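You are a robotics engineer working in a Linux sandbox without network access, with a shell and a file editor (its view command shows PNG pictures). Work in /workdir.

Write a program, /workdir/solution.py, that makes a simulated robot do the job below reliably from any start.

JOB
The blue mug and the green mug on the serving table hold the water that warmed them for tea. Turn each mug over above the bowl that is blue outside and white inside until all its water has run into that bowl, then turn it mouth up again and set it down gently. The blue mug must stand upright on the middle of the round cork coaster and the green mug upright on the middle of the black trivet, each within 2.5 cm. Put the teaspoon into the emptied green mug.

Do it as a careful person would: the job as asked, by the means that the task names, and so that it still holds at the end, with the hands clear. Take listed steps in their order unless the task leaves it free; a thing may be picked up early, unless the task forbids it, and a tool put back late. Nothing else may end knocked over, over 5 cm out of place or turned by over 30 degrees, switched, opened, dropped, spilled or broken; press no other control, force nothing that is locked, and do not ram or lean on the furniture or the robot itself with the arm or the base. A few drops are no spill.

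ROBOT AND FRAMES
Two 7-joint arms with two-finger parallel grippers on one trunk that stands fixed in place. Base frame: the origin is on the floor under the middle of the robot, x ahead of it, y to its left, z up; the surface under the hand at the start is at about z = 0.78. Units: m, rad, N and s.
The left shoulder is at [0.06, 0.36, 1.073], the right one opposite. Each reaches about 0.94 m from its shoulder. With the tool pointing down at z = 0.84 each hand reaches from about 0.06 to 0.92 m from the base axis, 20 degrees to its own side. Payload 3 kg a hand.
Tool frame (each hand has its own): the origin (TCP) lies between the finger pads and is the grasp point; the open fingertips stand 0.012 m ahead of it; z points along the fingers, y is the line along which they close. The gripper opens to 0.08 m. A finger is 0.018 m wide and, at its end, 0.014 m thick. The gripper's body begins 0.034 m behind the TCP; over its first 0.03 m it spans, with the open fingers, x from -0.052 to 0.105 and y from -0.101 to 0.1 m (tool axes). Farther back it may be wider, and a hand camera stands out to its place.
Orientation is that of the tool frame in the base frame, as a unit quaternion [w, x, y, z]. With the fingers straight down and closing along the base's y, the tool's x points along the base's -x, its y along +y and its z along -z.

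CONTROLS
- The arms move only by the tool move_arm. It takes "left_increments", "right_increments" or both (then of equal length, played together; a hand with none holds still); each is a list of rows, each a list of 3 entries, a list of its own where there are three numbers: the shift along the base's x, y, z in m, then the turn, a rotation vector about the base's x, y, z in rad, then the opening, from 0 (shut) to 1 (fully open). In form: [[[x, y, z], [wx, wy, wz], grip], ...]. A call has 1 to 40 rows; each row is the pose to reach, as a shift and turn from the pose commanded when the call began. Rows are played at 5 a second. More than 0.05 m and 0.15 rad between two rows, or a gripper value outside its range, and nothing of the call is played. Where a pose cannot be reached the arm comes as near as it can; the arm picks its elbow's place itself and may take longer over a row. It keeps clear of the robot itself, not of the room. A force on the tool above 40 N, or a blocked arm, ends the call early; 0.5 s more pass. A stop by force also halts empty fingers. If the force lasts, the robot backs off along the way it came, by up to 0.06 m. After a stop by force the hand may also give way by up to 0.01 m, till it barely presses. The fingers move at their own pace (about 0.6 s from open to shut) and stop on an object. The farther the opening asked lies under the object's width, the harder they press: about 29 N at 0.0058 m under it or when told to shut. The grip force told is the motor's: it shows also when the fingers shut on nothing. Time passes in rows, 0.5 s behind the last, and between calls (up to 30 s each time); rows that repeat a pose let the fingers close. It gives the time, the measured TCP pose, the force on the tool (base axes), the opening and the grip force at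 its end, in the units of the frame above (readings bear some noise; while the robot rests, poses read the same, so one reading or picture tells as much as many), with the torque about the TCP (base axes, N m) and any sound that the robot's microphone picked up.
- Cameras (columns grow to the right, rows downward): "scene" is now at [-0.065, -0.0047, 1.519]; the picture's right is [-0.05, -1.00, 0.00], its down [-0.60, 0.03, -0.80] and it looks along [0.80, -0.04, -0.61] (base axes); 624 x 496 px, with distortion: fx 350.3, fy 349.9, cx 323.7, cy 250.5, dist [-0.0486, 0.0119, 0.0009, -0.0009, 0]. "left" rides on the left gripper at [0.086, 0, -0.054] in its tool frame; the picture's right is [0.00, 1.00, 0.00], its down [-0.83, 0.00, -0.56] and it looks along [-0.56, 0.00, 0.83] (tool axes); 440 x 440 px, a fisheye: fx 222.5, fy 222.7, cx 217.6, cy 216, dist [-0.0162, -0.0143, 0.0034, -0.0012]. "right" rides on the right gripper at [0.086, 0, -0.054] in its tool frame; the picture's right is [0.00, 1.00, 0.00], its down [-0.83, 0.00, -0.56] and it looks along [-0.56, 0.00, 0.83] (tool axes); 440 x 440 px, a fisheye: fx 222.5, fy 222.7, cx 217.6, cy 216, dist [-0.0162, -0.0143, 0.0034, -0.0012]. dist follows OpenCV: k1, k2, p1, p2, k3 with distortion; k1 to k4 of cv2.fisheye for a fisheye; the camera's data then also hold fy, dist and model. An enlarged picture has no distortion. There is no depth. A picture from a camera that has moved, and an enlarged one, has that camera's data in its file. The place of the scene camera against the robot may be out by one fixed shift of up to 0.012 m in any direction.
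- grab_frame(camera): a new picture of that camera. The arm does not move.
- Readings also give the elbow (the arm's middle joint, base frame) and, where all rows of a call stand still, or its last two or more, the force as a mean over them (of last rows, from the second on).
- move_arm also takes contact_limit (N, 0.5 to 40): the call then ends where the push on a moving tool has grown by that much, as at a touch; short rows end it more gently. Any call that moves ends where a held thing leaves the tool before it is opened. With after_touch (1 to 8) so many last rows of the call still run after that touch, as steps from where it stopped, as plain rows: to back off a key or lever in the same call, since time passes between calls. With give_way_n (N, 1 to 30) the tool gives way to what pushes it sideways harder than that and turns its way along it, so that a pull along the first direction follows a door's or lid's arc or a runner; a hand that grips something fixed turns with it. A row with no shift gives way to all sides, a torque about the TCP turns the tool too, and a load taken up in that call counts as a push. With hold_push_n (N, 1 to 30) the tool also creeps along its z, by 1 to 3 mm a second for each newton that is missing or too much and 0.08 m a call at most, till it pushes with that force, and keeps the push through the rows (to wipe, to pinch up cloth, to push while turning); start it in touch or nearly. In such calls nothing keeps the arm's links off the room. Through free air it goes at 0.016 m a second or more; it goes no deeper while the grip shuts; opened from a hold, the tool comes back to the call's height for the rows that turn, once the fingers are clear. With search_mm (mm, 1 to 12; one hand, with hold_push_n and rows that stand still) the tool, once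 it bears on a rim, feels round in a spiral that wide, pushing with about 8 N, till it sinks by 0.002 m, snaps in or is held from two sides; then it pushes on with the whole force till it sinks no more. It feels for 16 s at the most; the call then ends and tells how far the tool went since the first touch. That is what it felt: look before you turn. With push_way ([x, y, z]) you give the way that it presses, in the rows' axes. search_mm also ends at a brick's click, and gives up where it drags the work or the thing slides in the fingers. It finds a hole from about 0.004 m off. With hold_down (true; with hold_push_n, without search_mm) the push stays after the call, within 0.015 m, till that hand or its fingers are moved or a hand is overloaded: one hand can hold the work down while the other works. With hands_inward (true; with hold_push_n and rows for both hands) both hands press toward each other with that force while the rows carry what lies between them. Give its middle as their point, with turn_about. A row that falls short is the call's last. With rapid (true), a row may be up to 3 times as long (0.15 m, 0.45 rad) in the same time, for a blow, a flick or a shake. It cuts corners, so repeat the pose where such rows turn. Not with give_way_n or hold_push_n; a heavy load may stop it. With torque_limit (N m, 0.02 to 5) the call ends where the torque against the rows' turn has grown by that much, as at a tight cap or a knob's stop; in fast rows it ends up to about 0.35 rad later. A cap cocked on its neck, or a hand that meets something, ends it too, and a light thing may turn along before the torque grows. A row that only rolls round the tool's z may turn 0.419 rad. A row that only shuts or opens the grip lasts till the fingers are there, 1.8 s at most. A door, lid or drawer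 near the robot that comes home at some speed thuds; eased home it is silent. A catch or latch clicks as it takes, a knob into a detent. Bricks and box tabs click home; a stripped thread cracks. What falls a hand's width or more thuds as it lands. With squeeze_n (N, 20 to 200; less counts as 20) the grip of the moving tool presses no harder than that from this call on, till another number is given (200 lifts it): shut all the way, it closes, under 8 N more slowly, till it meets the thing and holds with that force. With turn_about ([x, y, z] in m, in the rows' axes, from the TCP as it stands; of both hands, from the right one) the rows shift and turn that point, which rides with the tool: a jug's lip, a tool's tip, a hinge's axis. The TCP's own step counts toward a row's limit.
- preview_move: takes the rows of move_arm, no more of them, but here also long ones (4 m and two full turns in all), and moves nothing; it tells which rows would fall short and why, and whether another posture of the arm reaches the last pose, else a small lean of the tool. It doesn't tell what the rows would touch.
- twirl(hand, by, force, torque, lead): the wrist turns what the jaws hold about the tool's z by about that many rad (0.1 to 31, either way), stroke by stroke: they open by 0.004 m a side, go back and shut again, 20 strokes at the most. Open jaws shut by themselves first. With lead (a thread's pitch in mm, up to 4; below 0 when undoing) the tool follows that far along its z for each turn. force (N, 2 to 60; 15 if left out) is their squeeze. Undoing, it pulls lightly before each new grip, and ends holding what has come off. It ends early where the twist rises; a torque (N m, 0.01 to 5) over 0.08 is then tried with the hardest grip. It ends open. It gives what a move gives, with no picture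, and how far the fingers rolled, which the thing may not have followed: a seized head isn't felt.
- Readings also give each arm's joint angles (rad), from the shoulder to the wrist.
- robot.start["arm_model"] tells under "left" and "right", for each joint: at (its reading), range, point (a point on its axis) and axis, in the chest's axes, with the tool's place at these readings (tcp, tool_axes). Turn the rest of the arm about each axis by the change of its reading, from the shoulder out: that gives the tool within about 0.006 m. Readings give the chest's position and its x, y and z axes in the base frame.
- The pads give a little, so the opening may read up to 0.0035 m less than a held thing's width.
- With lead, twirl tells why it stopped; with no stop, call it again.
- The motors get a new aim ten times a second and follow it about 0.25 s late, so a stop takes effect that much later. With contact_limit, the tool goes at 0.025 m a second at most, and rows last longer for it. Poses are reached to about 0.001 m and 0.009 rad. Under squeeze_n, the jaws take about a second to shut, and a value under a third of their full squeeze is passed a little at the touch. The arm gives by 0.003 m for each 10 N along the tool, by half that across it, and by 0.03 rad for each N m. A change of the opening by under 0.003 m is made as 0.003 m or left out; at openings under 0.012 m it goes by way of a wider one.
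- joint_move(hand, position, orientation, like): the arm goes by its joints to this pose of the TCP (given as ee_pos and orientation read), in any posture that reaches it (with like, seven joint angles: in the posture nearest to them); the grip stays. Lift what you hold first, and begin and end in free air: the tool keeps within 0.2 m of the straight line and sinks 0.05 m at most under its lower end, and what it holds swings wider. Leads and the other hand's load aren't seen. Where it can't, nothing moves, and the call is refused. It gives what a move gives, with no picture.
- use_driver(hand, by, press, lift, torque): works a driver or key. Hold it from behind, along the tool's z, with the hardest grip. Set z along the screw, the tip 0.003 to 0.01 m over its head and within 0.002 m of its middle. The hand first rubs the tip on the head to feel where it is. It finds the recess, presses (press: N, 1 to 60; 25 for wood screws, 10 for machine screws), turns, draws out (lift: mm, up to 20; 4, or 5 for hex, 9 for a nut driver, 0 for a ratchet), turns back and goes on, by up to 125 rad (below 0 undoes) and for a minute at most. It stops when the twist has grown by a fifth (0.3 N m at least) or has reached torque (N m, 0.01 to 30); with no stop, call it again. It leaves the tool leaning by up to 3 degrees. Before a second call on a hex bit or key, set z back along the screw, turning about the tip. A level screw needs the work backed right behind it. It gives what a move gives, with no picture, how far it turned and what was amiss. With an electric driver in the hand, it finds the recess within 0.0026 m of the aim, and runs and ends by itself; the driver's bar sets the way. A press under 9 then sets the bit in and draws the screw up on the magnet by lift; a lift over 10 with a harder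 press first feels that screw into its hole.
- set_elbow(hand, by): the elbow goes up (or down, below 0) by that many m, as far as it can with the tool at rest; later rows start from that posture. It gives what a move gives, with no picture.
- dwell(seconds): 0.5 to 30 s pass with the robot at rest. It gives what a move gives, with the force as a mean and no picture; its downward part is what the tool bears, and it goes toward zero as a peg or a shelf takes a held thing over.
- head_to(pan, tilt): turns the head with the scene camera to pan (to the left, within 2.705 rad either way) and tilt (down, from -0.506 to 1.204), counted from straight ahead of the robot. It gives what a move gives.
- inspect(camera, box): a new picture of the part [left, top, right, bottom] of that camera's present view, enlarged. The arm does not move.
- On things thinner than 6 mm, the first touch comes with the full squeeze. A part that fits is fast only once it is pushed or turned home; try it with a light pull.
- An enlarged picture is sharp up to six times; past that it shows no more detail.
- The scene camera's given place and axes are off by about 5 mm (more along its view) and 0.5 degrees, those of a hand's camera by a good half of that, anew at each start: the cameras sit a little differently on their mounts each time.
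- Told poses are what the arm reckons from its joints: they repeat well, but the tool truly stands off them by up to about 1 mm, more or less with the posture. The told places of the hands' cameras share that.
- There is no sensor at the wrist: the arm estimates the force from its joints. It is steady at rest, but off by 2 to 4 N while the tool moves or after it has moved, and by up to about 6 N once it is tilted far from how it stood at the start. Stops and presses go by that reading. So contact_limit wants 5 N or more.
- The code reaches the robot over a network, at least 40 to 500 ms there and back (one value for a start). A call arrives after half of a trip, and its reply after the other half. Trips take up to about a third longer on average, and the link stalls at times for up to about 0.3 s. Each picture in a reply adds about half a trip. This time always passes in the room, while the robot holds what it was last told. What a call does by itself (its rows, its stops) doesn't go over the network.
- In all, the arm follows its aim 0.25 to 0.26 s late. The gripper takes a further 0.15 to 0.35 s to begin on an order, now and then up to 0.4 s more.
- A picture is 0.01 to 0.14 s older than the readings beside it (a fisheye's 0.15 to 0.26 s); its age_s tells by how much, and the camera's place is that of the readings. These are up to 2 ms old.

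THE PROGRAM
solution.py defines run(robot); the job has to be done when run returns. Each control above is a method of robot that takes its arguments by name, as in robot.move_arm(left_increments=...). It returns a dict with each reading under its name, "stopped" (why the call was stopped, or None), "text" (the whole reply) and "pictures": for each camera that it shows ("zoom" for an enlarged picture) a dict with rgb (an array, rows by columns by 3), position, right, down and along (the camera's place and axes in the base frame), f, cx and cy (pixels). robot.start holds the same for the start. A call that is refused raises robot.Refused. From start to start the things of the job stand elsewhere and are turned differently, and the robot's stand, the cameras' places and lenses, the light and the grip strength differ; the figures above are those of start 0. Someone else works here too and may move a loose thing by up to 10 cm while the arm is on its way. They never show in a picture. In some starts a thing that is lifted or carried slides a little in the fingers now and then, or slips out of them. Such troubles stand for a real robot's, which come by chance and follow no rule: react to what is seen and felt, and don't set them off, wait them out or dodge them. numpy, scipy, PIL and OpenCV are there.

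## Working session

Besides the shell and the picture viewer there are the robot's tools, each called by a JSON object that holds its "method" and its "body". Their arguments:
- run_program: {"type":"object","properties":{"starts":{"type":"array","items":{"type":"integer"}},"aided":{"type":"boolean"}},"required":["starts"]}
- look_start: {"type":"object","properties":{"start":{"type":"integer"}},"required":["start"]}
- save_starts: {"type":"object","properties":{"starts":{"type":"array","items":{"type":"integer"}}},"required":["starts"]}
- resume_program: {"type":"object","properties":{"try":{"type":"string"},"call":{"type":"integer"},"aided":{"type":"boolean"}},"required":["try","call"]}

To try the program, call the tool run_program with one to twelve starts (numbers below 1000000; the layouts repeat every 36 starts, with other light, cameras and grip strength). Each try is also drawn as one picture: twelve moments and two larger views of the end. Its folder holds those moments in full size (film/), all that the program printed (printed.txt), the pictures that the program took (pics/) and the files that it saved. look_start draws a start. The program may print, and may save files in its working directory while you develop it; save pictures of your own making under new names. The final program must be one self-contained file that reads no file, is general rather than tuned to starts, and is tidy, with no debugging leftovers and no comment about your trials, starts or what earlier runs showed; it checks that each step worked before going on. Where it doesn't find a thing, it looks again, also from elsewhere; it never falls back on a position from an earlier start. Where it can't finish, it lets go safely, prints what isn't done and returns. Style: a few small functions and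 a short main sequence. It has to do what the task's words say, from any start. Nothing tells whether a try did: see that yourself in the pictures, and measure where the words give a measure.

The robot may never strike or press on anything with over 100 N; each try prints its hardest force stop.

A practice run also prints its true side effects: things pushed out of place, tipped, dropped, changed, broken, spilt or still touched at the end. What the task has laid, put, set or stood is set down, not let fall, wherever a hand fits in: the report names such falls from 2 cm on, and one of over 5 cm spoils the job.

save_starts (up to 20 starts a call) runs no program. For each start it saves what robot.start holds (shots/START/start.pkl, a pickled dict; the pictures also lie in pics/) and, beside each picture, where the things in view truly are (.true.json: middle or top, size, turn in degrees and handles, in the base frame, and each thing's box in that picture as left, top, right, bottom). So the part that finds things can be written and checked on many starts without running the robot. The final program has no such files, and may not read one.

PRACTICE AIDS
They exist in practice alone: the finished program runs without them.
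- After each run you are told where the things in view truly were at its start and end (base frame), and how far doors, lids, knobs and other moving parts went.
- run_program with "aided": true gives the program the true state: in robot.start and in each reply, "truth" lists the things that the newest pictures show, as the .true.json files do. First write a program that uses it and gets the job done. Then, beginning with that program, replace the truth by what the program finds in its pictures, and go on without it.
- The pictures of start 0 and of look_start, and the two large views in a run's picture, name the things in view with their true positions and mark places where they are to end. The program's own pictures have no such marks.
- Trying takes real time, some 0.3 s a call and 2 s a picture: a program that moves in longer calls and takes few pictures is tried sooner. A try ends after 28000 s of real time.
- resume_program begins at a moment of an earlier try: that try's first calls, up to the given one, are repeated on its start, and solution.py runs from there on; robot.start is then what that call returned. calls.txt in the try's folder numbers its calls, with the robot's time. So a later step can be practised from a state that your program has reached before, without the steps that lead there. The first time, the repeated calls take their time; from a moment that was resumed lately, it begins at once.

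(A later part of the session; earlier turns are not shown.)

{"method": "run_program", "body": {"starts": [111,112,114,115,116,117,118,120,123,124,125,126], "aided": true}}

```text
start 111: the program ran to its end; ended at 308 s after 131 calls; force stops 0; side effects: none; picture: runs/045_start111/film.png
truly, at the start (base frame, m): mug middle [0.865, 0.39, 0.827], turned 180.0 degrees; slop bowl middle [0.836, 0.076, 0.814], turned -72.0 degrees; coaster top [0.599, 0.319, 0.786], turned -106.0 degrees; mug middle [0.624, -0.284, 0.827], turned 180.0 degrees; trivet top [0.66, -0.457, 0.798], turned -109.0 degrees; teaspoon middle [0.587, 0.001, 0.787], turned 54.0 degrees; tea bag middle [0.834, -0.234, 0.784]; tea bag middle [0.833, -0.172, 0.784]; trivet middle [0.66, -0.457, 0.789], turned -109.0 degrees; coaster middle [0.599, 0.319, 0.783], turned -106.0 degrees; tumbler middle [0.91, -0.205, 0.826], turned -90.0 degrees
truly, at the end (base frame, m): mug middle [0.583, 0.321, 0.833], turned -179.0 degrees; slop bowl middle [0.836, 0.076, 0.814], turned -72.0 degrees; coaster top [0.599, 0.319, 0.786], turned -106.0 degrees; mug middle [0.646, -0.457, 0.845], turned -180.0 degrees; trivet top [0.66, -0.457, 0.798], turned -109.0 degrees; teaspoon middle [0.658, -0.441, 0.866], turned -66.0 degrees; trivet middle [0.66, -0.457, 0.789], turned -109.0 degrees; sponge middle [0.875, -0.65, 0.796]; coaster middle [0.599, 0.319, 0.783], turned -106.0 degrees
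truly, parts that move: kettle lid turns from 0 (shut) to 82 (open) degrees: -0 at the start, -0 to -0 on the way, -0 at the end; kettle switch turns from 0 (shut) to 14 (open) degrees: 0 at the start, 0 to 0 on the way, 0 at the end; left serving table drawer slides from 0 (shut) to 340 (open) mm: 0 at the start, 0 to 0 on the way, 0 at the end; middle serving table drawer slides from 0 (shut) to 340 (open) mm: 0 at the start, 0 to 0 on the way, 0 at the end
Done.

start 112: the program ran to its end; ended at 649 s after 233 calls; force stops 0; side effects: teaspoon on the floor; picture: runs/045_start112/film.png
truly, at the start (base frame, m): mug middle [0.908, 0.154, 0.827], turned 180.0 degrees; slop bowl middle [0.916, -0.07, 0.814], turned 90.0 degrees; coaster top [0.807, 0.284, 0.786], turned -138.0 degrees; mug middle [0.715, -0.183, 0.827], turned 180.0 degrees; trivet top [0.71, -0.55, 0.798], turned -26.0 degrees; teaspoon middle [0.749, -0.093, 0.787], turned -4.0 degrees
truly, at the end (base frame, m): mug middle [0.791, 0.283, 0.833], turned -179.0 degrees; slop bowl middle [0.916, -0.07, 0.814], turned 90.0 degrees; coaster top [0.807, 0.284, 0.786], turned -138.0 degrees; mug middle [0.7, -0.548, 0.845], turned 178.0 degrees; trivet top [0.71, -0.55, 0.798], turned -26.0 degrees; teaspoon middle [0.374, -0.067, 0.007], turned 5.0 degrees; trivet middle [0.71, -0.55, 0.789], turned -26.0 degrees; sponge middle [0.925, -0.7, 0.796]
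truly, parts that move: left serving table drawer slides from 0 (shut) to 340 (open) mm: 0 at the start, 0 to 0 on the way, 0 at the end; kettle switch turns from 0 (shut) to 14 (open) degrees: 0 at the start, 0 to 0 on the way, 0 at the end; kettle lid turns from 0 (shut) to 82 (open) degrees: -0 at the start, -0 to -0 on the way, -0 at the end; middle serving table drawer slides from 0 (shut) to 340 (open) mm: 0 at the start, 0 to 0 on the way, 0 at the end
Trying to put the teaspoon into the green mug: the teaspoon has slipped out of the fingers.
Trying to put the teaspoon into the green mug: the teaspoon has slipped out of the fingers.
Trying to put the teaspoon into the green mug: the teaspoon is nowhere to be seen.
Trying to put the teaspoon into the green mug: the teaspoon is nowhere to be seen.
Trying to put the teaspoon into the green mug: the teaspoon is nowhere to be seen.
Not done: put the teaspoon into the green mug.

start 114: the program ran to its end; ended at 683 s after 274 calls; force stops 0; side effects: none; picture: runs/045_start114/film.png
truly, at the start (base frame, m): mug middle [0.948, 0.47, 0.827], turned 180.0 degrees; slop bowl middle [0.86, 0.092, 0.814], turned 134.0 degrees; coaster top [0.721, 0.4, 0.786], turned -78.0 degrees; mug middle [0.772, -0.118, 0.827], turned 180.0 degrees; trivet top [0.683, -0.353, 0.798], turned 2.0 degrees; teaspoon middle [0.655, 0.015, 0.787], turned -126.0 degrees
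truly, at the end (base frame, m): mug middle [0.706, 0.4, 0.833], turned -178.0 degrees; slop bowl middle [0.86, 0.092, 0.814], turned 134.0 degrees; coaster top [0.721, 0.4, 0.786], turned -78.0 degrees; mug middle [0.669, -0.348, 0.845], turned 164.0 degrees; trivet top [0.683, -0.353, 0.798], turned 2.0 degrees; teaspoon middle [0.695, -0.337, 0.868], turned -93.0 degrees; coaster middle [0.721, 0.4, 0.783], turned -78.0 degrees; trivet middle [0.683, -0.353, 0.789], turned 2.0 degrees; sponge middle [0.925, -0.65, 0.796]
truly, parts that move: kettle lid turns from 0 (shut) to 82 (open) degrees: -0 at the start, -0 to -0 on the way, -0 at the end; kettle switch turns from 0 (shut) to 14 (open) degrees: 0 at the start, 0 to 0 on the way, 0 at the end; left serving table drawer slides from 0 (shut) to 340 (open) mm: 0 at the start, 0 to 0 on the way, 0 at the end; middle serving table drawer slides from 0 (shut) to 340 (open) mm: 0 at the start, 0 to 0 on the way, 0 at the end
Trying to empty the blue mug and stand it on the coaster: the blue mug has slipped out of the fingers.
Trying to put the teaspoon into the green mug: the teaspoon met something on its way into the mug.
Trying to put the teaspoon into the green mug: the teaspoon is not where it was.
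Trying to put the teaspoon into the green mug: the teaspoon met something on its way into the mug.
Trying to put the teaspoon into the green mug: the teaspoon has slipped out of the fingers.
Done.

start 115: the program ran to its end; ended at 906 s after 340 calls; force stops 0; side effects: none; picture: runs/045_start115/film.png
truly, at the start (base frame, m): mug middle [0.814, 0.342, 0.827], turned 180.0 degrees; slop bowl middle [0.87, -0.065, 0.814], turned -4.0 degrees; coaster top [0.614, 0.24, 0.786], turned 23.0 degrees; mug middle [0.706, -0.112, 0.827], turned 180.0 degrees; trivet top [0.653, -0.329, 0.798], turned 71.0 degrees; teaspoon middle [0.645, 0.032, 0.787], turned 87.0 degrees; trivet middle [0.653, -0.329, 0.789], turned 71.0 degrees
truly, at the end (base frame, m): mug middle [0.599, 0.242, 0.833], turned 174.0 degrees; slop bowl middle [0.87, -0.065, 0.814], turned -4.0 degrees; coaster top [0.614, 0.24, 0.786], turned 23.0 degrees; mug middle [0.639, -0.328, 0.845], turned 180.0 degrees; trivet top [0.653, -0.329, 0.798], turned 71.0 degrees; teaspoon middle [0.652, -0.31, 0.867], turned -77.0 degrees; trivet middle [0.653, -0.329, 0.789], turned 71.0 degrees; sponge middle [0.875, -0.65, 0.796]
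truly, parts that move: kettle switch turns from 0 (shut) to 14 (open) degrees: 0 at the start, 0 to 0 on the way, 0 at the end; kettle lid turns from 0 (shut) to 82 (open) degrees: -0 at the start, -0 to -0 on the way, -0 at the end; left serving table drawer slides from 0 (shut) to 340 (open) mm: 0 at the start, 0 to 0 on the way, 0 at the end; middle serving table drawer slides from 0 (shut) to 340 (open) mm: 0 at the start, 0 to 0 on the way, 0 at the end
Trying to put the teaspoon into the green mug: the green mug is not where it was.
Trying to put the teaspoon into the green mug: the green mug is not where it was.
Trying to put the teaspoon into the green mug: the green mug is not where it was.
Trying to put the teaspoon into the green mug: the teaspoon is not where it was.
Trying to put the teaspoon into the green mug: the teaspoon has slipped out of the fingers.
Trying to put the teaspoon into the green mug: the green mug is not where it was.
Trying to put the teaspoon into the green mug: the green mug is not where it was.
Trying to put the teaspoon into the green mug: the green mug is not where it was.
Done.

start 116: the program ran to its end; ended at 318 s after 135 calls; force stops 0; side effects: none; picture: runs/045_start116/film.png
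truly, at the start (base frame, m): mug middle [0.868, 0.318, 0.827], turned 180.0 degrees; slop bowl middle [0.836, 0.085, 0.814], turned -35.0 degrees; coaster top [0.626, 0.327, 0.786], turned 26.0 degrees; mug middle [0.666, -0.091, 0.827], turned 180.0 degrees; trivet top [0.641, -0.301, 0.798], turned -4.0 degrees; teaspoon middle [0.593, 0.049, 0.787], turned 95.0 degrees; trivet middle [0.641, -0.301, 0.789], turned -4.0 degrees; coaster middle [0.626, 0.327, 0.783], turned 26.0 degrees
truly, at the end (base frame, m): mug middle [0.612, 0.328, 0.833], turned 179.0 degrees; slop bowl middle [0.836, 0.085, 0.814], turned -35.0 degrees; coaster top [0.626, 0.327, 0.786], turned 26.0 degrees; mug middle [0.626, -0.301, 0.845], turned 180.0 degrees; trivet top [0.641, -0.301, 0.798], turned -4.0 degrees; teaspoon middle [0.646, -0.319, 0.866], turned 96.0 degrees; sponge middle [0.875, -0.6, 0.796]; coaster middle [0.626, 0.327, 0.783], turned 26.0 degrees; trivet middle [0.641, -0.301, 0.789], turned -4.0 degrees
truly, parts that move: kettle switch turns from 0 (shut) to 14 (open) degrees: 0 at the start, 0 to 0 on the way, 0 at the end; kettle lid turns from 0 (shut) to 82 (open) degrees: -0 at the start, -0 to -0 on the way, -0 at the end; left serving table drawer slides from 0 (shut) to 340 (open) mm: 0 at the start, 0 to 0 on the way, 0 at the end; middle serving table drawer slides from 0 (shut) to 340 (open) mm: 0 at the start, 0 to 0 on the way, 0 at the end
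Done.

start 117: the program ran to its end; ended at 354 s after 135 calls; force stops 0; side effects: none; picture: runs/045_start117/film.png
truly, at the start (base frame, m): mug middle [0.94, 0.347, 0.827], turned 180.0 degrees; slop bowl middle [0.855, 0.144, 0.814], turned 174.0 degrees; coaster top [0.674, 0.412, 0.786], turned 94.0 degrees; mug middle [0.744, -0.164, 0.827], turned 180.0 degrees; trivet top [0.693, -0.443, 0.798], turned -36.0 degrees; teaspoon middle [0.645, -0.06, 0.787], turned 85.0 degrees; coaster middle [0.674, 0.412, 0.783], turned 94.0 degrees
truly, at the end (base frame, m): mug middle [0.662, 0.414, 0.833], turned -178.0 degrees; slop bowl middle [0.855, 0.144, 0.814], turned 174.0 degrees; coaster top [0.674, 0.412, 0.786], turned 95.0 degrees; mug middle [0.679, -0.443, 0.845], turned -178.0 degrees; trivet top [0.693, -0.443, 0.798], turned -36.0 degrees; teaspoon middle [0.697, -0.425, 0.867], turned -88.0 degrees; trivet middle [0.693, -0.443, 0.789], turned -36.0 degrees; coaster middle [0.674, 0.412, 0.783], turned 95.0 degrees; sponge middle [0.925, -0.65, 0.796]
truly, parts that move: kettle switch turns from 0 (shut) to 14 (open) degrees: 0 at the start, 0 to 0 on the way, 0 at the end; kettle lid turns from 0 (shut) to 82 (open) degrees: -0 at the start, -0 to -0 on the way, -0 at the end; left serving table drawer slides from 0 (shut) to 340 (open) mm: 0 at the start, 0 to 0 on the way, 0 at the end; middle serving table drawer slides from 0 (shut) to 340 (open) mm: 0 at the start, 0 to 0 on the way, 0 at the end
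Done.

start 118: the program ran to its end; ended at 485 s after 191 calls; force stops 0; side effects: none; picture: runs/045_start118/film.png
truly, at the start (base frame, m): mug middle [0.686, 0.392, 0.827], turned 180.0 degrees; slop bowl middle [0.847, 0.177, 0.814], turned -113.0 degrees; coaster top [0.63, 0.26, 0.786], turned 180.0 degrees; mug middle [0.628, -0.096, 0.827], turned 180.0 degrees; trivet top [0.67, -0.347, 0.798], turned -3.0 degrees; teaspoon middle [0.596, 0.137, 0.787], turned 38.0 degrees; coaster middle [0.63, 0.26, 0.783], turned 180.0 degrees
truly, at the end (base frame, m): mug middle [0.615, 0.262, 0.833], turned -180.0 degrees; slop bowl middle [0.847, 0.177, 0.814], turned -113.0 degrees; coaster top [0.63, 0.26, 0.786], turned -180.0 degrees; mug middle [0.655, -0.345, 0.845], turned -180.0 degrees; trivet top [0.67, -0.347, 0.798], turned -3.0 degrees; teaspoon middle [0.666, -0.329, 0.867], turned -66.0 degrees; trivet middle [0.67, -0.347, 0.789], turned -3.0 degrees; sponge middle [0.875, -0.6, 0.796]
truly, parts that move: left serving table drawer slides from 0 (shut) to 340 (open) mm: 0 at the start, 0 to 0 on the way, 0 at the end; kettle switch turns from 0 (shut) to 14 (open) degrees: 0 at the start, 0 to 0 on the way, 0 at the end; kettle lid turns from 0 (shut) to 82 (open) degrees: -0 at the start, -0 to -0 on the way, -0 at the end; middle serving table drawer slides from 0 (shut) to 340 (open) mm: 0 at the start, 0 to 0 on the way, 0 at the end
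Trying to put the teaspoon into the green mug: the teaspoon is not where the hand was going.
Trying to put the teaspoon into the green mug: the teaspoon is not where the hand was going.
Done.

start 120: the program ran to its end; ended at 314 s after 133 calls; force stops 0; side effects: none; picture: runs/045_start120/film.png
truly, at the start (base frame, m): mug middle [0.756, 0.367, 0.827], turned 180.0 degrees; slop bowl middle [0.876, 0.093, 0.814], turned -45.0 degrees; coaster top [0.644, 0.242, 0.786], turned -15.0 degrees; mug middle [0.644, -0.157, 0.827], turned 180.0 degrees; trivet top [0.705, -0.468, 0.798], turned 136.0 degrees; teaspoon middle [0.732, 0.044, 0.787], turned 86.0 degrees; coaster middle [0.644, 0.242, 0.783], turned -15.0 degrees
truly, at the end (base frame, m): mug middle [0.628, 0.244, 0.833], turned -179.0 degrees; slop bowl middle [0.876, 0.093, 0.814], turned -44.0 degrees; coaster top [0.644, 0.242, 0.786], turned -15.0 degrees; mug middle [0.692, -0.467, 0.845], turned 180.0 degrees; trivet top [0.705, -0.468, 0.798], turned 136.0 degrees; teaspoon middle [0.72, -0.482, 0.867], turned 122.0 degrees; trivet middle [0.705, -0.468, 0.789], turned 136.0 degrees; sponge middle [0.925, -0.65, 0.796]
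truly, parts that move: left serving table drawer slides from 0 (shut) to 340 (open) mm: 0 at the start, 0 to 0 on the way, 0 at the end; kettle switch turns from 0 (shut) to 14 (open) degrees: 0 at the start, 0 to 0 on the way, 0 at the end; kettle lid turns from 0 (shut) to 82 (open) degrees: -0 at the start, -0 to -0 on the way, -0 at the end; middle serving table drawer slides from 0 (shut) to 340 (open) mm: 0 at the start, 0 to 0 on the way, 0 at the end
Done.

start 123: the program ran to its end; ended at 530 s after 207 calls; force stops 0; side effects: none; picture: runs/045_start123/film.png
truly, at the start (base frame, m): mug middle [0.815, 0.256, 0.827], turned 180.0 degrees; slop bowl middle [0.907, 0.102, 0.814], turned 80.0 degrees; coaster top [0.668, 0.44, 0.786], turned -20.0 degrees; mug middle [0.69, -0.179, 0.827], turned 180.0 degrees; trivet top [0.706, -0.523, 0.798], turned 28.0 degrees; teaspoon middle [0.687, 0.057, 0.787], turned -95.0 degrees
truly, at the end (base frame, m): mug middle [0.656, 0.442, 0.833], turned -180.0 degrees; slop bowl middle [0.907, 0.102, 0.814], turned 80.0 degrees; coaster top [0.668, 0.44, 0.786], turned -20.0 degrees; mug middle [0.691, -0.523, 0.845], turned -180.0 degrees; trivet top [0.706, -0.523, 0.798], turned 28.0 degrees; teaspoon middle [0.716, -0.506, 0.867], turned -109.0 degrees; trivet middle [0.706, -0.523, 0.789], turned 28.0 degrees; coaster middle [0.668, 0.44, 0.783], turned -20.0 degrees; sponge middle [0.945, -0.643, 0.796]
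truly, parts that move: left serving table drawer slides from 0 (shut) to 340 (open) mm: 0 at the start, 0 to 0 on the way, 0 at the end; kettle switch turns from 0 (shut) to 14 (open) degrees: 0 at the start, 0 to 0 on the way, 0 at the end; kettle lid turns from 0 (shut) to 82 (open) degrees: -0 at the start, -0 to -0 on the way, -0 at the end; middle serving table drawer slides from 0 (shut) to 340 (open) mm: 0 at the start, 0 to 0 on the way, 0 at the end; dial turns from 0 (shut) to 355 (open) degrees: 0 at the start, 0 to 0 on the way, 0 at the end
Trying to put the teaspoon into the green mug: the teaspoon is not where the hand was going.
Trying to put the teaspoon into the green mug: the teaspoon has slipped out of the fingers.
Done.

start 124: the program ran to its end; ended at 466 s after 180 calls; force stops 0; side effects: none; picture: runs/045_start124/film.png
truly, at the start (base frame, m): mug middle [0.955, 0.331, 0.827], turned 180.0 degrees; slop bowl middle [0.879, 0.086, 0.814], turned 60.0 degrees; coaster top [0.779, 0.405, 0.786], turned -65.0 degrees; mug middle [0.72, -0.173, 0.827], turned 180.0 degrees; trivet top [0.75, -0.383, 0.798], turned -82.0 degrees; teaspoon middle [0.701, 0.127, 0.787], turned 87.0 degrees; trivet middle [0.75, -0.383, 0.789], turned -82.0 degrees
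truly, at the end (base frame, m): mug middle [0.765, 0.405, 0.833], turned -177.0 degrees; slop bowl middle [0.879, 0.086, 0.814], turned 60.0 degrees; coaster top [0.779, 0.405, 0.786], turned -65.0 degrees; mug middle [0.737, -0.381, 0.845], turned 180.0 degrees; trivet top [0.75, -0.383, 0.798], turned -82.0 degrees; teaspoon middle [0.762, -0.397, 0.866], turned 116.0 degrees; trivet middle [0.75, -0.383, 0.789], turned -82.0 degrees; coaster middle [0.779, 0.405, 0.783], turned -65.0 degrees
truly, parts that move: kettle switch turns from 0 (shut) to 14 (open) degrees: 0 at the start, 0 to 0 on the way, 0 at the end; kettle lid turns from 0 (shut) to 82 (open) degrees: -0 at the start, -0 to -0 on the way, -0 at the end; left serving table drawer slides from 0 (shut) to 340 (open) mm: 0 at the start, 0 to 0 on the way, 0 at the end; middle serving table drawer slides from 0 (shut) to 340 (open) mm: 0 at the start, 0 to 0 on the way, 0 at the end
Trying to put the teaspoon into the green mug: the teaspoon met something on its way into the mug.
Done.

start 125: the program ran to its end; ended at 369 s after 151 calls; force stops 0; side effects: none; picture: runs/045_start125/film.png
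truly, at the start (base frame, m): mug middle [0.931, 0.268, 0.827], turned 180.0 degrees; slop bowl middle [0.848, -0.005, 0.814], turned -34.0 degrees; coaster top [0.67, 0.171, 0.786], turned -174.0 degrees; mug middle [0.787, -0.194, 0.827], turned 180.0 degrees; trivet top [0.689, -0.476, 0.798], turned 51.0 degrees; teaspoon middle [0.63, 0.023, 0.787], turned 81.0 degrees; coaster middle [0.67, 0.171, 0.783], turned -174.0 degrees
truly, at the end (base frame, m): mug middle [0.657, 0.173, 0.833], turned -179.0 degrees; slop bowl middle [0.848, -0.005, 0.814], turned -34.0 degrees; coaster top [0.67, 0.171, 0.786], turned -174.0 degrees; mug middle [0.675, -0.471, 0.845], turned 158.0 degrees; trivet top [0.689, -0.476, 0.798], turned 51.0 degrees; teaspoon middle [0.693, -0.459, 0.867], turned -90.0 degrees; trivet middle [0.689, -0.476, 0.789], turned 51.0 degrees; sponge middle [0.925, -0.7, 0.796]
truly, parts that move: kettle switch turns from 0 (shut) to 14 (open) degrees: 0 at the start, 0 to 0 on the way, 0 at the end; kettle lid turns from 0 (shut) to 82 (open) degrees: -0 at the start, -0 to -0 on the way, -0 at the end; left serving table drawer slides from 0 (shut) to 340 (open) mm: 0 at the start, 0 to 0 on the way, 0 at the end; middle serving table drawer slides from 0 (shut) to 340 (open) mm: 0 at the start, 0 to 0 on the way, 0 at the end
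Trying to put the teaspoon into the green mug: the teaspoon is not where the hand was going.
Done.

start 126: the program ran to its end; ended at 309 s after 132 calls; force stops 0; side effects: none; picture: runs/045_start126/film.png
truly, at the start (base frame, m): mug middle [0.852, 0.224, 0.827], turned 180.0 degrees; slop bowl middle [0.821, 0.081, 0.814], turned 92.0 degrees; coaster top [0.662, 0.352, 0.786], turned -59.0 degrees; mug middle [0.731, -0.126, 0.827], turned 180.0 degrees; trivet top [0.633, -0.331, 0.798], turned 105.0 degrees; teaspoon middle [0.651, 0.018, 0.787], turned -145.0 degrees; coaster middle [0.662, 0.352, 0.783], turned -59.0 degrees; trivet middle [0.633, -0.331, 0.789], turned 105.0 degrees
truly, at the end (base frame, m): mug middle [0.648, 0.354, 0.833], turned 179.0 degrees; slop bowl middle [0.821, 0.081, 0.814], turned 92.0 degrees; coaster top [0.662, 0.352, 0.786], turned -59.0 degrees; mug middle [0.622, -0.322, 0.845], turned 142.0 degrees; trivet top [0.633, -0.331, 0.798], turned 105.0 degrees; teaspoon middle [0.634, -0.314, 0.867], turned -81.0 degrees; coaster middle [0.662, 0.352, 0.783], turned -59.0 degrees; trivet middle [0.633, -0.331, 0.789], turned 105.0 degrees; sponge middle [0.875, -0.7, 0.796]
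truly, parts that move: kettle switch turns from 0 (shut) to 14 (open) degrees: 0 at the start, 0 to 0 on the way, 0 at the end; kettle lid turns from 0 (shut) to 82 (open) degrees: -0 at the start, -0 to -0 on the way, -0 at the end; left serving table drawer slides from 0 (shut) to 340 (open) mm: 0 at the start, 0 to 0 on the way, 0 at the end; middle serving table drawer slides from 0 (shut) to 340 (open) mm: 0 at the start, 0 to 0 on the way, 0 at the end
Done.
```

```bash
cd /workdir; cat dev/sh.py; n=$(grep -n "SURVEY" runs/045_start112/dbg.txt | cut -d: -f1 | tr '\n' ' '); echo $n; awk '/SURVEY/{c++} c>=4 && c<=5' runs/045_start112/dbg.txt | cut -c1-190 | head -70
```

```text
import sys,re
# usage: sh.py run from to  (compact log)
L=open(f'/workdir/runs/{sys.argv[1]}/dbg.txt').read().split('\n'); a,b=int(sys.argv[2]),int(sys.argv[3]); n=0
for l in L:
    m=re.search(r'#(\d+)',l)
    if m: n=int(m.group(1))
    if a<=n<=b:
        if len(sys.argv)<5: l=re.sub(r'\] \[[^\]]*\] F',r'] F',l)
        print(re.sub(r' +',' ',l)[:210])
17 46 86 142 185 244 273 308 327 346 365
SURVEY unseen [] ['blue mug 302', 'green mug 366']
 plan room 0.48 cost 0.01 [ 0.037  1.003 -0.001 -0.013]
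   #82 265s joint l 0 [0.639 0.01  1.08 ] [-0.6   0.81  1.51  1.87 -1.42  1.14 -1.79] F [ 0.5 -0.8 -1.7] op 0.0802 0.0  
   #83 268s move_ l 7 [0.639 0.011 0.946] [-0.5   0.92  1.28  1.94 -1.65  1.   -1.62] F [ 1.2 -0.6 -1.6] op 0.0802 0.0  
   #84 269s move_ l 4 [0.639 0.011 0.946] [-0.5   0.92  1.28  1.94 -1.65  1.   -1.62] F [ 1.4 -0.7 -1.8] op 0.0802 0.1  
 #85 find blue mug 0.70 [0.686 0.012 0.78 ] h 0 err [  0.1   0.9 -47. ] yaw -172.0 tilt 0 z [0.78, 0.875]
  look blue mug off 11.7 heading 7.9
   #86 272s move_ l 8 [0.639 0.005 0.856] [-0.34  1.03  1.11  1.87 -1.77  1.03 -1.38] F [-0.6 -0.2 -3.2] op 0.0802 0.0  
 #87 find blue mug 0.75 [0.685 0.011 0.78 ] h 0 err [ -0.6   0.8 -47. ] yaw -172.0 tilt 0 z [0.78, 0.875]
  look blue mug off 0.7 heading 7.9
   #88 277s move_ l 15 [0.683 0.011 0.856] [-0.32  1.08  1.09  1.74 -1.76  1.02 -1.48] F [ 0.2  0.  -2.3] op 0.0802 0.0  
   #90 279s move_ l 3 [0.684 0.011 0.856] [-0.32  1.08  1.09  1.74 -1.77  1.02 -1.49] F [-1.5 -0.5 -3.9] op 0.0802 0.1  
   #91 281s move_ l 4 [0.684 0.011 0.856] [-0.32  1.08  1.09  1.74 -1.76  1.02 -1.49] F [ 0.6  0.3 -2.3] op 0.0775 36.0  
   #92 284s move_ l 12 [0.684 0.012 0.967] [-0.41  0.95  1.25  1.77 -1.59  1.1  -1.61] F [ 0.3  0.1 -5. ] op 0.0775 35.7  
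 plan room 0.48 cost 0.00 [ 0.003 -0.001]
   #93 287s move_ l 6 [0.738 0.108 0.971] [-0.62  0.98  1.26  1.78 -1.6   0.94 -1.89] F [ 0.4 -0.5 -5.7] op 0.0775 35.8  
 #94 held blue mug tcp [-2.654 -0.877 77.223] dip 59.2 tilt 2 h 0 err [ 1.2  1.4 -1.1] yaw -179.0 tilt 0 z [0.894, 0.99]
 #94 find coaster 0.74 [0.808 0.285 0.78 ] h 0 err [ 1.2  1.3 -3. ] yaw -138.0 tilt 0 z [0.78, 0.786]
  look coaster off 2.2 heading 0.0
   #95 291s move_ l 12 [0.811 0.284 0.97 ] [-0.84  1.08  1.26  1.65 -1.51  0.86 -2.28] F [-0.5 -2.1 -4.5] op 0.0775 35.7  
 #96 held blue mug tcp [-1.855 -1.346 76.474] dip 58.6 tilt 1 h -0 err [ 1.3  1.5 -1.1] yaw -179.0 tilt 2 z [0.892, 0.991]
   #97 296s move_ l 10 [0.811 0.284 0.903] [-0.8   1.15  1.16  1.65 -1.62  0.78 -2.2 ] F [-0.3 -0.8 -5. ] op 0.0775 35.3  
 #98 held blue mug tcp [-3.017 -1.286 76.907] dip 59.2 tilt 1 h -0 err [ 1.1  1.8 -1.4] yaw -179.0 tilt 2 z [0.825, 0.924]
   #99 298s move_ l 6 [0.811 0.285 0.875] [-0.77  1.18  1.12  1.63 -1.65  0.75 -2.17] F [-0.5 -0.7 -3.4] op 0.0775 35.9  
   #100 302s move_ l 15 [0.81  0.284 0.863] [-0.77  1.2   1.11  1.62 -1.68  0.75 -2.16] F [ 0.7  0.3 -4.1] op 0.0775 35.6 STOP stopped in row 11 (left hand): the force on the tool changed by
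   #101 303s move_ l 4 [0.81  0.284 0.863] [-0.77  1.2   1.11  1.62 -1.68  0.75 -2.16] F [ 1.1  0.2 -2.6] op 0.0802 0.0  
   #102 306s move_ l 8 [0.78  0.284 0.914] [-0.87  1.08  1.19  1.77 -1.61  0.79 -2.15] F [ 1.2 -0.7 -3.1] op 0.0802 0.1  
   #103 308s move_ l 9 [0.7   0.284 1.08 ] [-1.23  0.84  1.6   2.03 -1.32  0.93 -2.23] F [ 2.   1.1 -2.6] op 0.0802 0.0  
   #104 311s joint l 0 [0.6  0.6  1.08] [-1.8   0.42  1.19  2.09 -2.07 -0.28 -1.75] F [-0.2  0.7 -0.9] op 0.0802 0.0  
 #109 find coaster 0.30 [ 0.932 -0.073  0.78 ] h 0 
 #109 find coaster 0.31 [ 0.932 -0.072  0.78 ] h 0 
 #109 find trivet 0.32 [ 0.936 -0.095  0.78 ] h 0 err [226.1 455.4  -9. ] yaw -26.0 tilt 0 z [0.78, 0.798]
 #109 find trivet 0.88 [ 0.702 -0.549  0.78 ] h 0 err [-7.8  1.  -9. ] yaw -26.0 tilt 0 z [0.78, 0.798]
 #109 find bowl 0.52 [ 0.916 -0.07   0.78 ] h 0 err [  0.5   0.2 -34. ] yaw 90.0 tilt 0 z [0.78, 0.848]
 #109 find bowl 0.91 [ 0.916 -0.071  0.78 ] h 0 err [  0.1  -1.4 -34. ] yaw 90.0 tilt 0 z [0.78, 0.848]
 #109 find bowl 0.89 [ 0.916 -0.071  0.78 ] h 0 err [  0.4  -1.4 -34. ] yaw 90.0 tilt 0 z [0.78, 0.848]
 #109 find blue mug 0.96 [0.814 0.285 0.786] h 0 err [  4.2   1.9 -47. ] yaw -179.0 tilt 0 z [0.786, 0.881]
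 #109 find blue mug 0.95 [0.814 0.285 0.786] h 0 err [  4.2   1.8 -47. ] yaw -179.0 tilt 0 z [0.786, 0.881]
 #109 find green mug 0.84 [ 0.733 -0.184  0.78 ] h 0 err [ -1.2  -1.3 -47. ] yaw 180.0 tilt 0 z [0.78, 0.875]
 #109 find green mug 0.84 [ 0.733 -0.184  0.78 ] h 0 err [ -1.   -1.3 -47. ] yaw 180.0 tilt 0 z [0.78, 0.875]
 #109 find teaspoon 0.49 [0.592 0.204 0.78 ] h 96 err [-157.  297.   -7.] yaw -4.0 tilt 0 z [0.78, 0.794]
 #109 find teaspoon 0.97 [ 0.748 -0.096  0.78 ] h -4 err [-1. -3. -7.] yaw -4.0 tilt 0 z [0.78, 0.794]
 #109 find teaspoon 0.96 [ 0.748 -0.094  0.78 ] h -4 err [-1. -1. -7.] yaw -4.0 tilt 0 z [0.78, 0.794]
SURVEY unseen ['coaster'] ['blue mug 6', 'green mug 366']
 plan room 0.28 cost -0.27 [ 0.684  0.899 -0.046 -1.     0.474  1.776  2.793  1.     2.582  0.019]
   #110 337s joint r 0 [ 0.686 -0.182  1.08 ] [-1.05  0.8   1.59  2.05 -1.52  0.93 -1.88] F [ 0.   0.1 -0.3] op 0.0802 0.0  
   #111 340s move_ r 7 [ 0.687 -0.182  0.949] [-0.9   0.89  1.31  2.09 -1.83  0.83 -1.66] F [-0.6  1.  -1.3] op 0.0802 0.1  
   #112 341s move_ r 4 [ 0.687 -0.182  0.95 ] [-0.9   0.89  1.31  2.09 -1.83  0.83 -1.66] F [-0.6  1.2 -1.4] op 0.0802 0.1  
 #113 find green mug 0.73 [ 0.734 -0.183  0.78 ] h 0 err [ -0.2   0.5 -47. ] yaw 180.0 tilt 0 z [0.78, 0.875]
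  look green mug off 1.9 heading 0.1
   #114 344s move_ r 8 [ 0.687 -0.18   0.86 ] [-0.79  1.02  1.15  2.05 -2.03  0.82 -1.54] F [-0.7  0.7 -1.6] op 0.0802 0.0  
 #115 find green mug 0.76 [ 0.734 -0.182  0.78 ] h 0 err [ -0.4   0.5 -47. ] yaw 180.0 tilt 0 z [0.78, 0.875]
  look green mug off 0.2 heading 0.1
   #116 349s move_ r 15 [ 0.731 -0.182  0.859] [-0.72  1.08  1.12  1.89 -1.99  0.81 -1.64] F [-0.9 -1.  -0.1] op 0.0802 0.0  
   #118 351s move_ r 3 [ 0.732 -0.183  0.859] [-0.72  1.08  1.12  1.89 -2.    0.8  -1.64] F [-1.9 -1.5  0. ] op 0.0802 0.0  
   #119 353s move_ r 4 [ 0.732 -0.183  0.859] [-0.72  1.08  1.12  1.89 -2.    0.8  -1.64] F [-1.8 -1.2 -0.1] op 0.0783 35.9  
   #120 356s move_ r 12 [ 0.733 -0.183  0.97 ] [-0.83  0.94  1.29  1.94 -1.76  0.84 -1.79] F [ 0.  -0.2 -3.7] op 0.0783 36.4  
 #121 held green mug tcp [-1.286 -0.311 80.338] dip 48.6 tilt 3 h 0 err [-2.8 -0.  -0.4] yaw -179.0 tilt 0 z [0.89, 0.985]
   #122 360s move_ r 10 [ 0.769 -0.158  0.965] [-0.44  0.95  1.14  1.62 -1.67  1.31 -1.3 ] F [-1.1 -0.6 -2.3] op 0.0783 36.0  
 #123 held green mug tcp [-1.265 -0.193 79.456] dip 48.6 tilt 0 h -36 err [-1.5  2.   0.1] yaw 144.0 tilt 3 z [0.882, 0.983]
 #123 find bowl 0.86 [ 0.916 -0.069  0.78 ] h 0 err [ -0.1   1.1 -34. ] yaw 90.0 tilt 0 z [0.78, 0.848]
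  look bowl off 2.5 heading 0.0
 plan room 0.30 cost -0.34 [ 0.577 -0.93   0.413  2.194  2.761  0.088  2.6    0.019]
   #124 367s joint r 0 [ 0.768 -0.158  0.964] [-0.31  0.79  0.92  1.62 -1.5   1.15 -1.29] F [-0.5 -0.3 -4.3] op 0.0779 36.3  
   #125 369s joint r 0 [ 0.768 -0.158  0.965] [-0.2   0.71  0.74  1.63 -1.38  1.06 -1.31] F [-0.2  0.2 -3.2] op 0.0779 35.3  
   #126 370s move_ r 3 [ 0.769 -0.157  0.964] [-0.22  0.7   0.75  1.66 -1.41  0.99 -1.34] F [-1.1 -0.7 -3.4] op 0.0779 35.4  
 #127 held green mug tcp [-1.408 -0.189 79.864] dip 48.6 tilt 0 h -32 err [-2.   1.8  0.6] yaw 148.0 tilt 3 z [0.881, 0.982]
 #127 find bowl 0.92 [ 0.915 -0.069  0.78 ] h 0 err [ -0.5   1.  -34. ] yaw 90.0 tilt 0 z [0.78, 0.848]
  look bowl off 0.4 heading 0.0
   #128 378s move_ r 29 [ 0.911 -0.114  0.956] [ 0.05  1.12  0.59  0.97 -1.71  0.86 -3.  ] F [ 1.7 -1.1 -2.9] op 0.0779 35.9  
```

```bash
cd /workdir; python3 dev/sh.py 045_start112 148 200 | grep -v "find \(trivet\|bowl\|blue\|coaster\)"
```

```text
 #152 find green mug 0.96 [ 0.714 -0.55 0.798] h 0 err [ -5. -1.5 -47. ] yaw 178.0 tilt 0 z [0.798, 0.893]
 #152 find teaspoon 0.49 [0.592 0.2 0.78 ] h 96 err [-157. 293. -7.] yaw -4.0 tilt 0 z [0.78, 0.794]
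 #152 find teaspoon 0.97 [ 0.748 -0.096 0.78 ] h -4 err [-1. -3. -7.] yaw -4.0 tilt 0 z [0.78, 0.794]
 #152 find teaspoon 0.96 [ 0.748 -0.094 0.78 ] h -4 err [-1. -1. -7.] yaw -4.0 tilt 0 z [0.78, 0.794]
SURVEY unseen ['coaster'] ['blue mug 6', 'green mug 12']
 plan room 0.25 cost 0.04 [-0.13 -0.032 1.195 0.307 -0.003 -1.689 0.168]
 #156 452s joint r 0 [ 0.669 -0.09 1.079] F [ 0.7 -1.4 -1.1] op 0.0802 0.0 
 #157 455s move_ r 8 [ 0.668 -0.09 0.917] F [-0.1 -1.1 -0.1] op 0.0802 0.0 
 #158 457s move_ r 4 [ 0.668 -0.09 0.917] F [-0.1 0.1 -0.2] op 0.0441 0.1 
 #159 find teaspoon 0.96 [ 0.75 -0.094 0.78 ] h -4 err [ 1. -1. -7.] yaw -4.0 tilt 0 z [0.78, 0.794]
 look teaspoon off 2.8 heading -4.0
 #160 460s move_ r 8 [ 0.704 -0.091 0.833] F [-1.4 -0.3 0.5] op 0.0441 0.0 
 #161 find teaspoon 0.84 [ 0.74 -0.094 0.78 ] h -4 err [-9. -1. -7.] yaw -4.0 tilt 0 z [0.78, 0.794]
 look teaspoon off 10.0 heading -4.0
 #162 465s move_ r 13 [ 0.708 -0.091 0.795] F [ 0.8 -0.1 -0.5] op 0.0441 0.0 
 #163 467s move_ r 4 [ 0.708 -0.092 0.795] F [ 1.5 -0.3 -1. ] op 0.0072 35.9 
 #164 469s move_ r 15 [ 0.708 -0.091 0.846] F [ 0.8 0.3 -0.6] op 0.0 27.2 STOP stopped in row 6 (right hand): the held thing left the tool; the commanded pose is now the measured one 
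PRINT Trying to put the teaspoon into the green mug: the teaspoon has slipped out of the fingers.
 #165 471s move_ r 4 [ 0.708 -0.092 0.845] F [ 0.8 0.3 -0.6] op 0.0141 0.1 
 #166 474s move_ r 8 [ 0.686 -0.09 0.901] F [ 0.6 -1.6 -2.3] op 0.0141 0.1 
 #167 476s move_ r 8 [ 0.685 -0.09 1.081] F [-1.5 -1.1 -0.9] op 0.0141 0.1 
 #168 481s joint r 0 [ 0.6 -0.6 1.08] F [0.9 2.6 2. ] op 0.0141 0.0 
 #173 find green mug 0.97 [ 0.714 -0.55 0.798] h 0 err [ -4.9 -1.5 -47. ] yaw 178.0 tilt 0 z [0.798, 0.893]
 #173 find teaspoon 0.48 [0.594 0.344 0.78 ] h -96 err [-151. 437. -7.] yaw -3.0 tilt 0 z [0.78, 0.794]
 #173 find teaspoon 0.98 [ 0.744 -0.096 0.78 ] h -4 err [-1. -3. -7.] yaw -3.0 tilt 0 z [0.78, 0.794]
 #173 find teaspoon 0.98 [ 0.744 -0.096 0.78 ] h -4 err [-1. -3. -7.] yaw -3.0 tilt 0 z [0.78, 0.794]
SURVEY unseen ['coaster'] ['blue mug 6', 'green mug 12']
 plan room 0.29 cost 0.11 [-0.216 -0.033 1.358 0.759 -0.042 -1.831 -0.033]
 #177 507s joint r 0 [ 0.683 -0.09 1.08 ] F [-0.2 -1.4 -2.3] op 0.0141 0.1 
 #178 510s move_ r 8 [ 0.683 -0.091 0.921] F [-0.8 0. 0.1] op 0.0141 0.1 
 #179 512s move_ r 4 [ 0.683 -0.092 0.921] F [-0.7 0.3 -0.1] op 0.0441 0.0 
 #180 find teaspoon 0.97 [ 0.746 -0.094 0.78 ] h -4 err [ 1. -1. -7.] yaw -3.0 tilt 0 z [0.78, 0.794]
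 look teaspoon off 2.8 heading -4.0
 #181 515s move_ r 8 [ 0.704 -0.09 0.834] F [ 0.2 -0.9 -0.8] op 0.0441 0.1 
 #182 find teaspoon 0.90 [ 0.748 -0.096 0.78 ] h -4 err [ 3. -3. -7.] yaw -3.0 tilt 0 z [0.78, 0.794]
 look teaspoon off 2.8 heading -4.0
 #183 520s move_ r 14 [ 0.715 -0.093 0.795] F [ 0.3 0.1 -1.7] op 0.0441 0.1 
 #184 522s move_ r 4 [ 0.715 -0.093 0.795] F [ 0.4 0.3 -1.8] op 0.0068 36.0 
 #185 526s move_ r 15 [ 0.715 -0.093 0.944] F [ 0.2 -0.4 -0.9] op 0.0 27.5 STOP stopped in row 15 (right hand): the held thing left the tool; the commanded pose is now the measured one 
PRINT Trying to put the teaspoon into the green mug: the teaspoon has slipped out of the fingers.
 #186 528s move_ r 4 [ 0.715 -0.093 0.944] F [ 0. -0.6 -0.8] op 0.0141 0.1 ['heard: thud']
 #187 531s move_ r 8 [ 0.703 -0.092 1.002] F [ 0. 0.3 -1.1] op 0.0141 0.1 
 #188 533s move_ r 5 [ 0.7 -0.092 1.08 ] F [-1.1 -0.8 -1.1] op 0.0141 0.1 
 #189 537s joint r 0 [ 0.6 -0.6 1.08] F [-0.1 2.4 0.7] op 0.0141 0.0 
 #194 find green mug 0.97 [ 0.714 -0.55 0.798] h 0 err [ -4.9 -1.5 -47. ] yaw 178.0 tilt 0 z [0.798, 0.893]
 #194 find teaspoon 0.48 [0.594 0.344 0.78 ] h -96 err [220. 411. 773.] yaw 5.0 tilt 18 z [-0.004, 0.019]
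 #194 find teaspoon 0.51 [0.592 0.286 0.78 ] h 96 err [218. 353. 773.] yaw 5.0 tilt 18 z [-0.004, 0.019]
 #194 find teaspoon 0.45 [ 0.92 -0.024 0.78 ] h -152 err [546. 43. 773.] yaw 5.0 tilt 18 z [-0.004, 0.019]
 #195 552s joint l 0 [0.6 0.22 1.08] F [ 0.5 0.1 -1.7] op 0.0802 0.0 
 #197 555s joint l 0 [0.599 0.6 1.081] F [ 1.1 0.3 -2.4] op 0.0802 0.1 
 #197 find teaspoon 0.54 [0.806 0.322 0.78 ] h -144 err [432. 389. 773.] yaw 5.0 tilt 18 z [-0.004, 0.019]
 #198 560s joint r 0 [ 0.6 -0.22 1.08] F [-0.7 1.1 -0.6] op 0.0141 0.1 
 #200 563s joint r 0 [ 0.6 -0.601 1.08 ] F [ 1.7 1.6 -0.3] op 0.0141 0.0 
 #200 find teaspoon 0.51 [ 0.64 -0.604 0.78 ] h -56 err [ 266. -537. 773.] yaw 5.0 tilt 18 z [-0.004, 0.019]
SURVEY unseen ['coaster', 'teaspoon'] ['blue mug 6', 'green mug 11']
PRINT Trying to put the teaspoon into the green mug: the teaspoon is nowhere to be seen.
```

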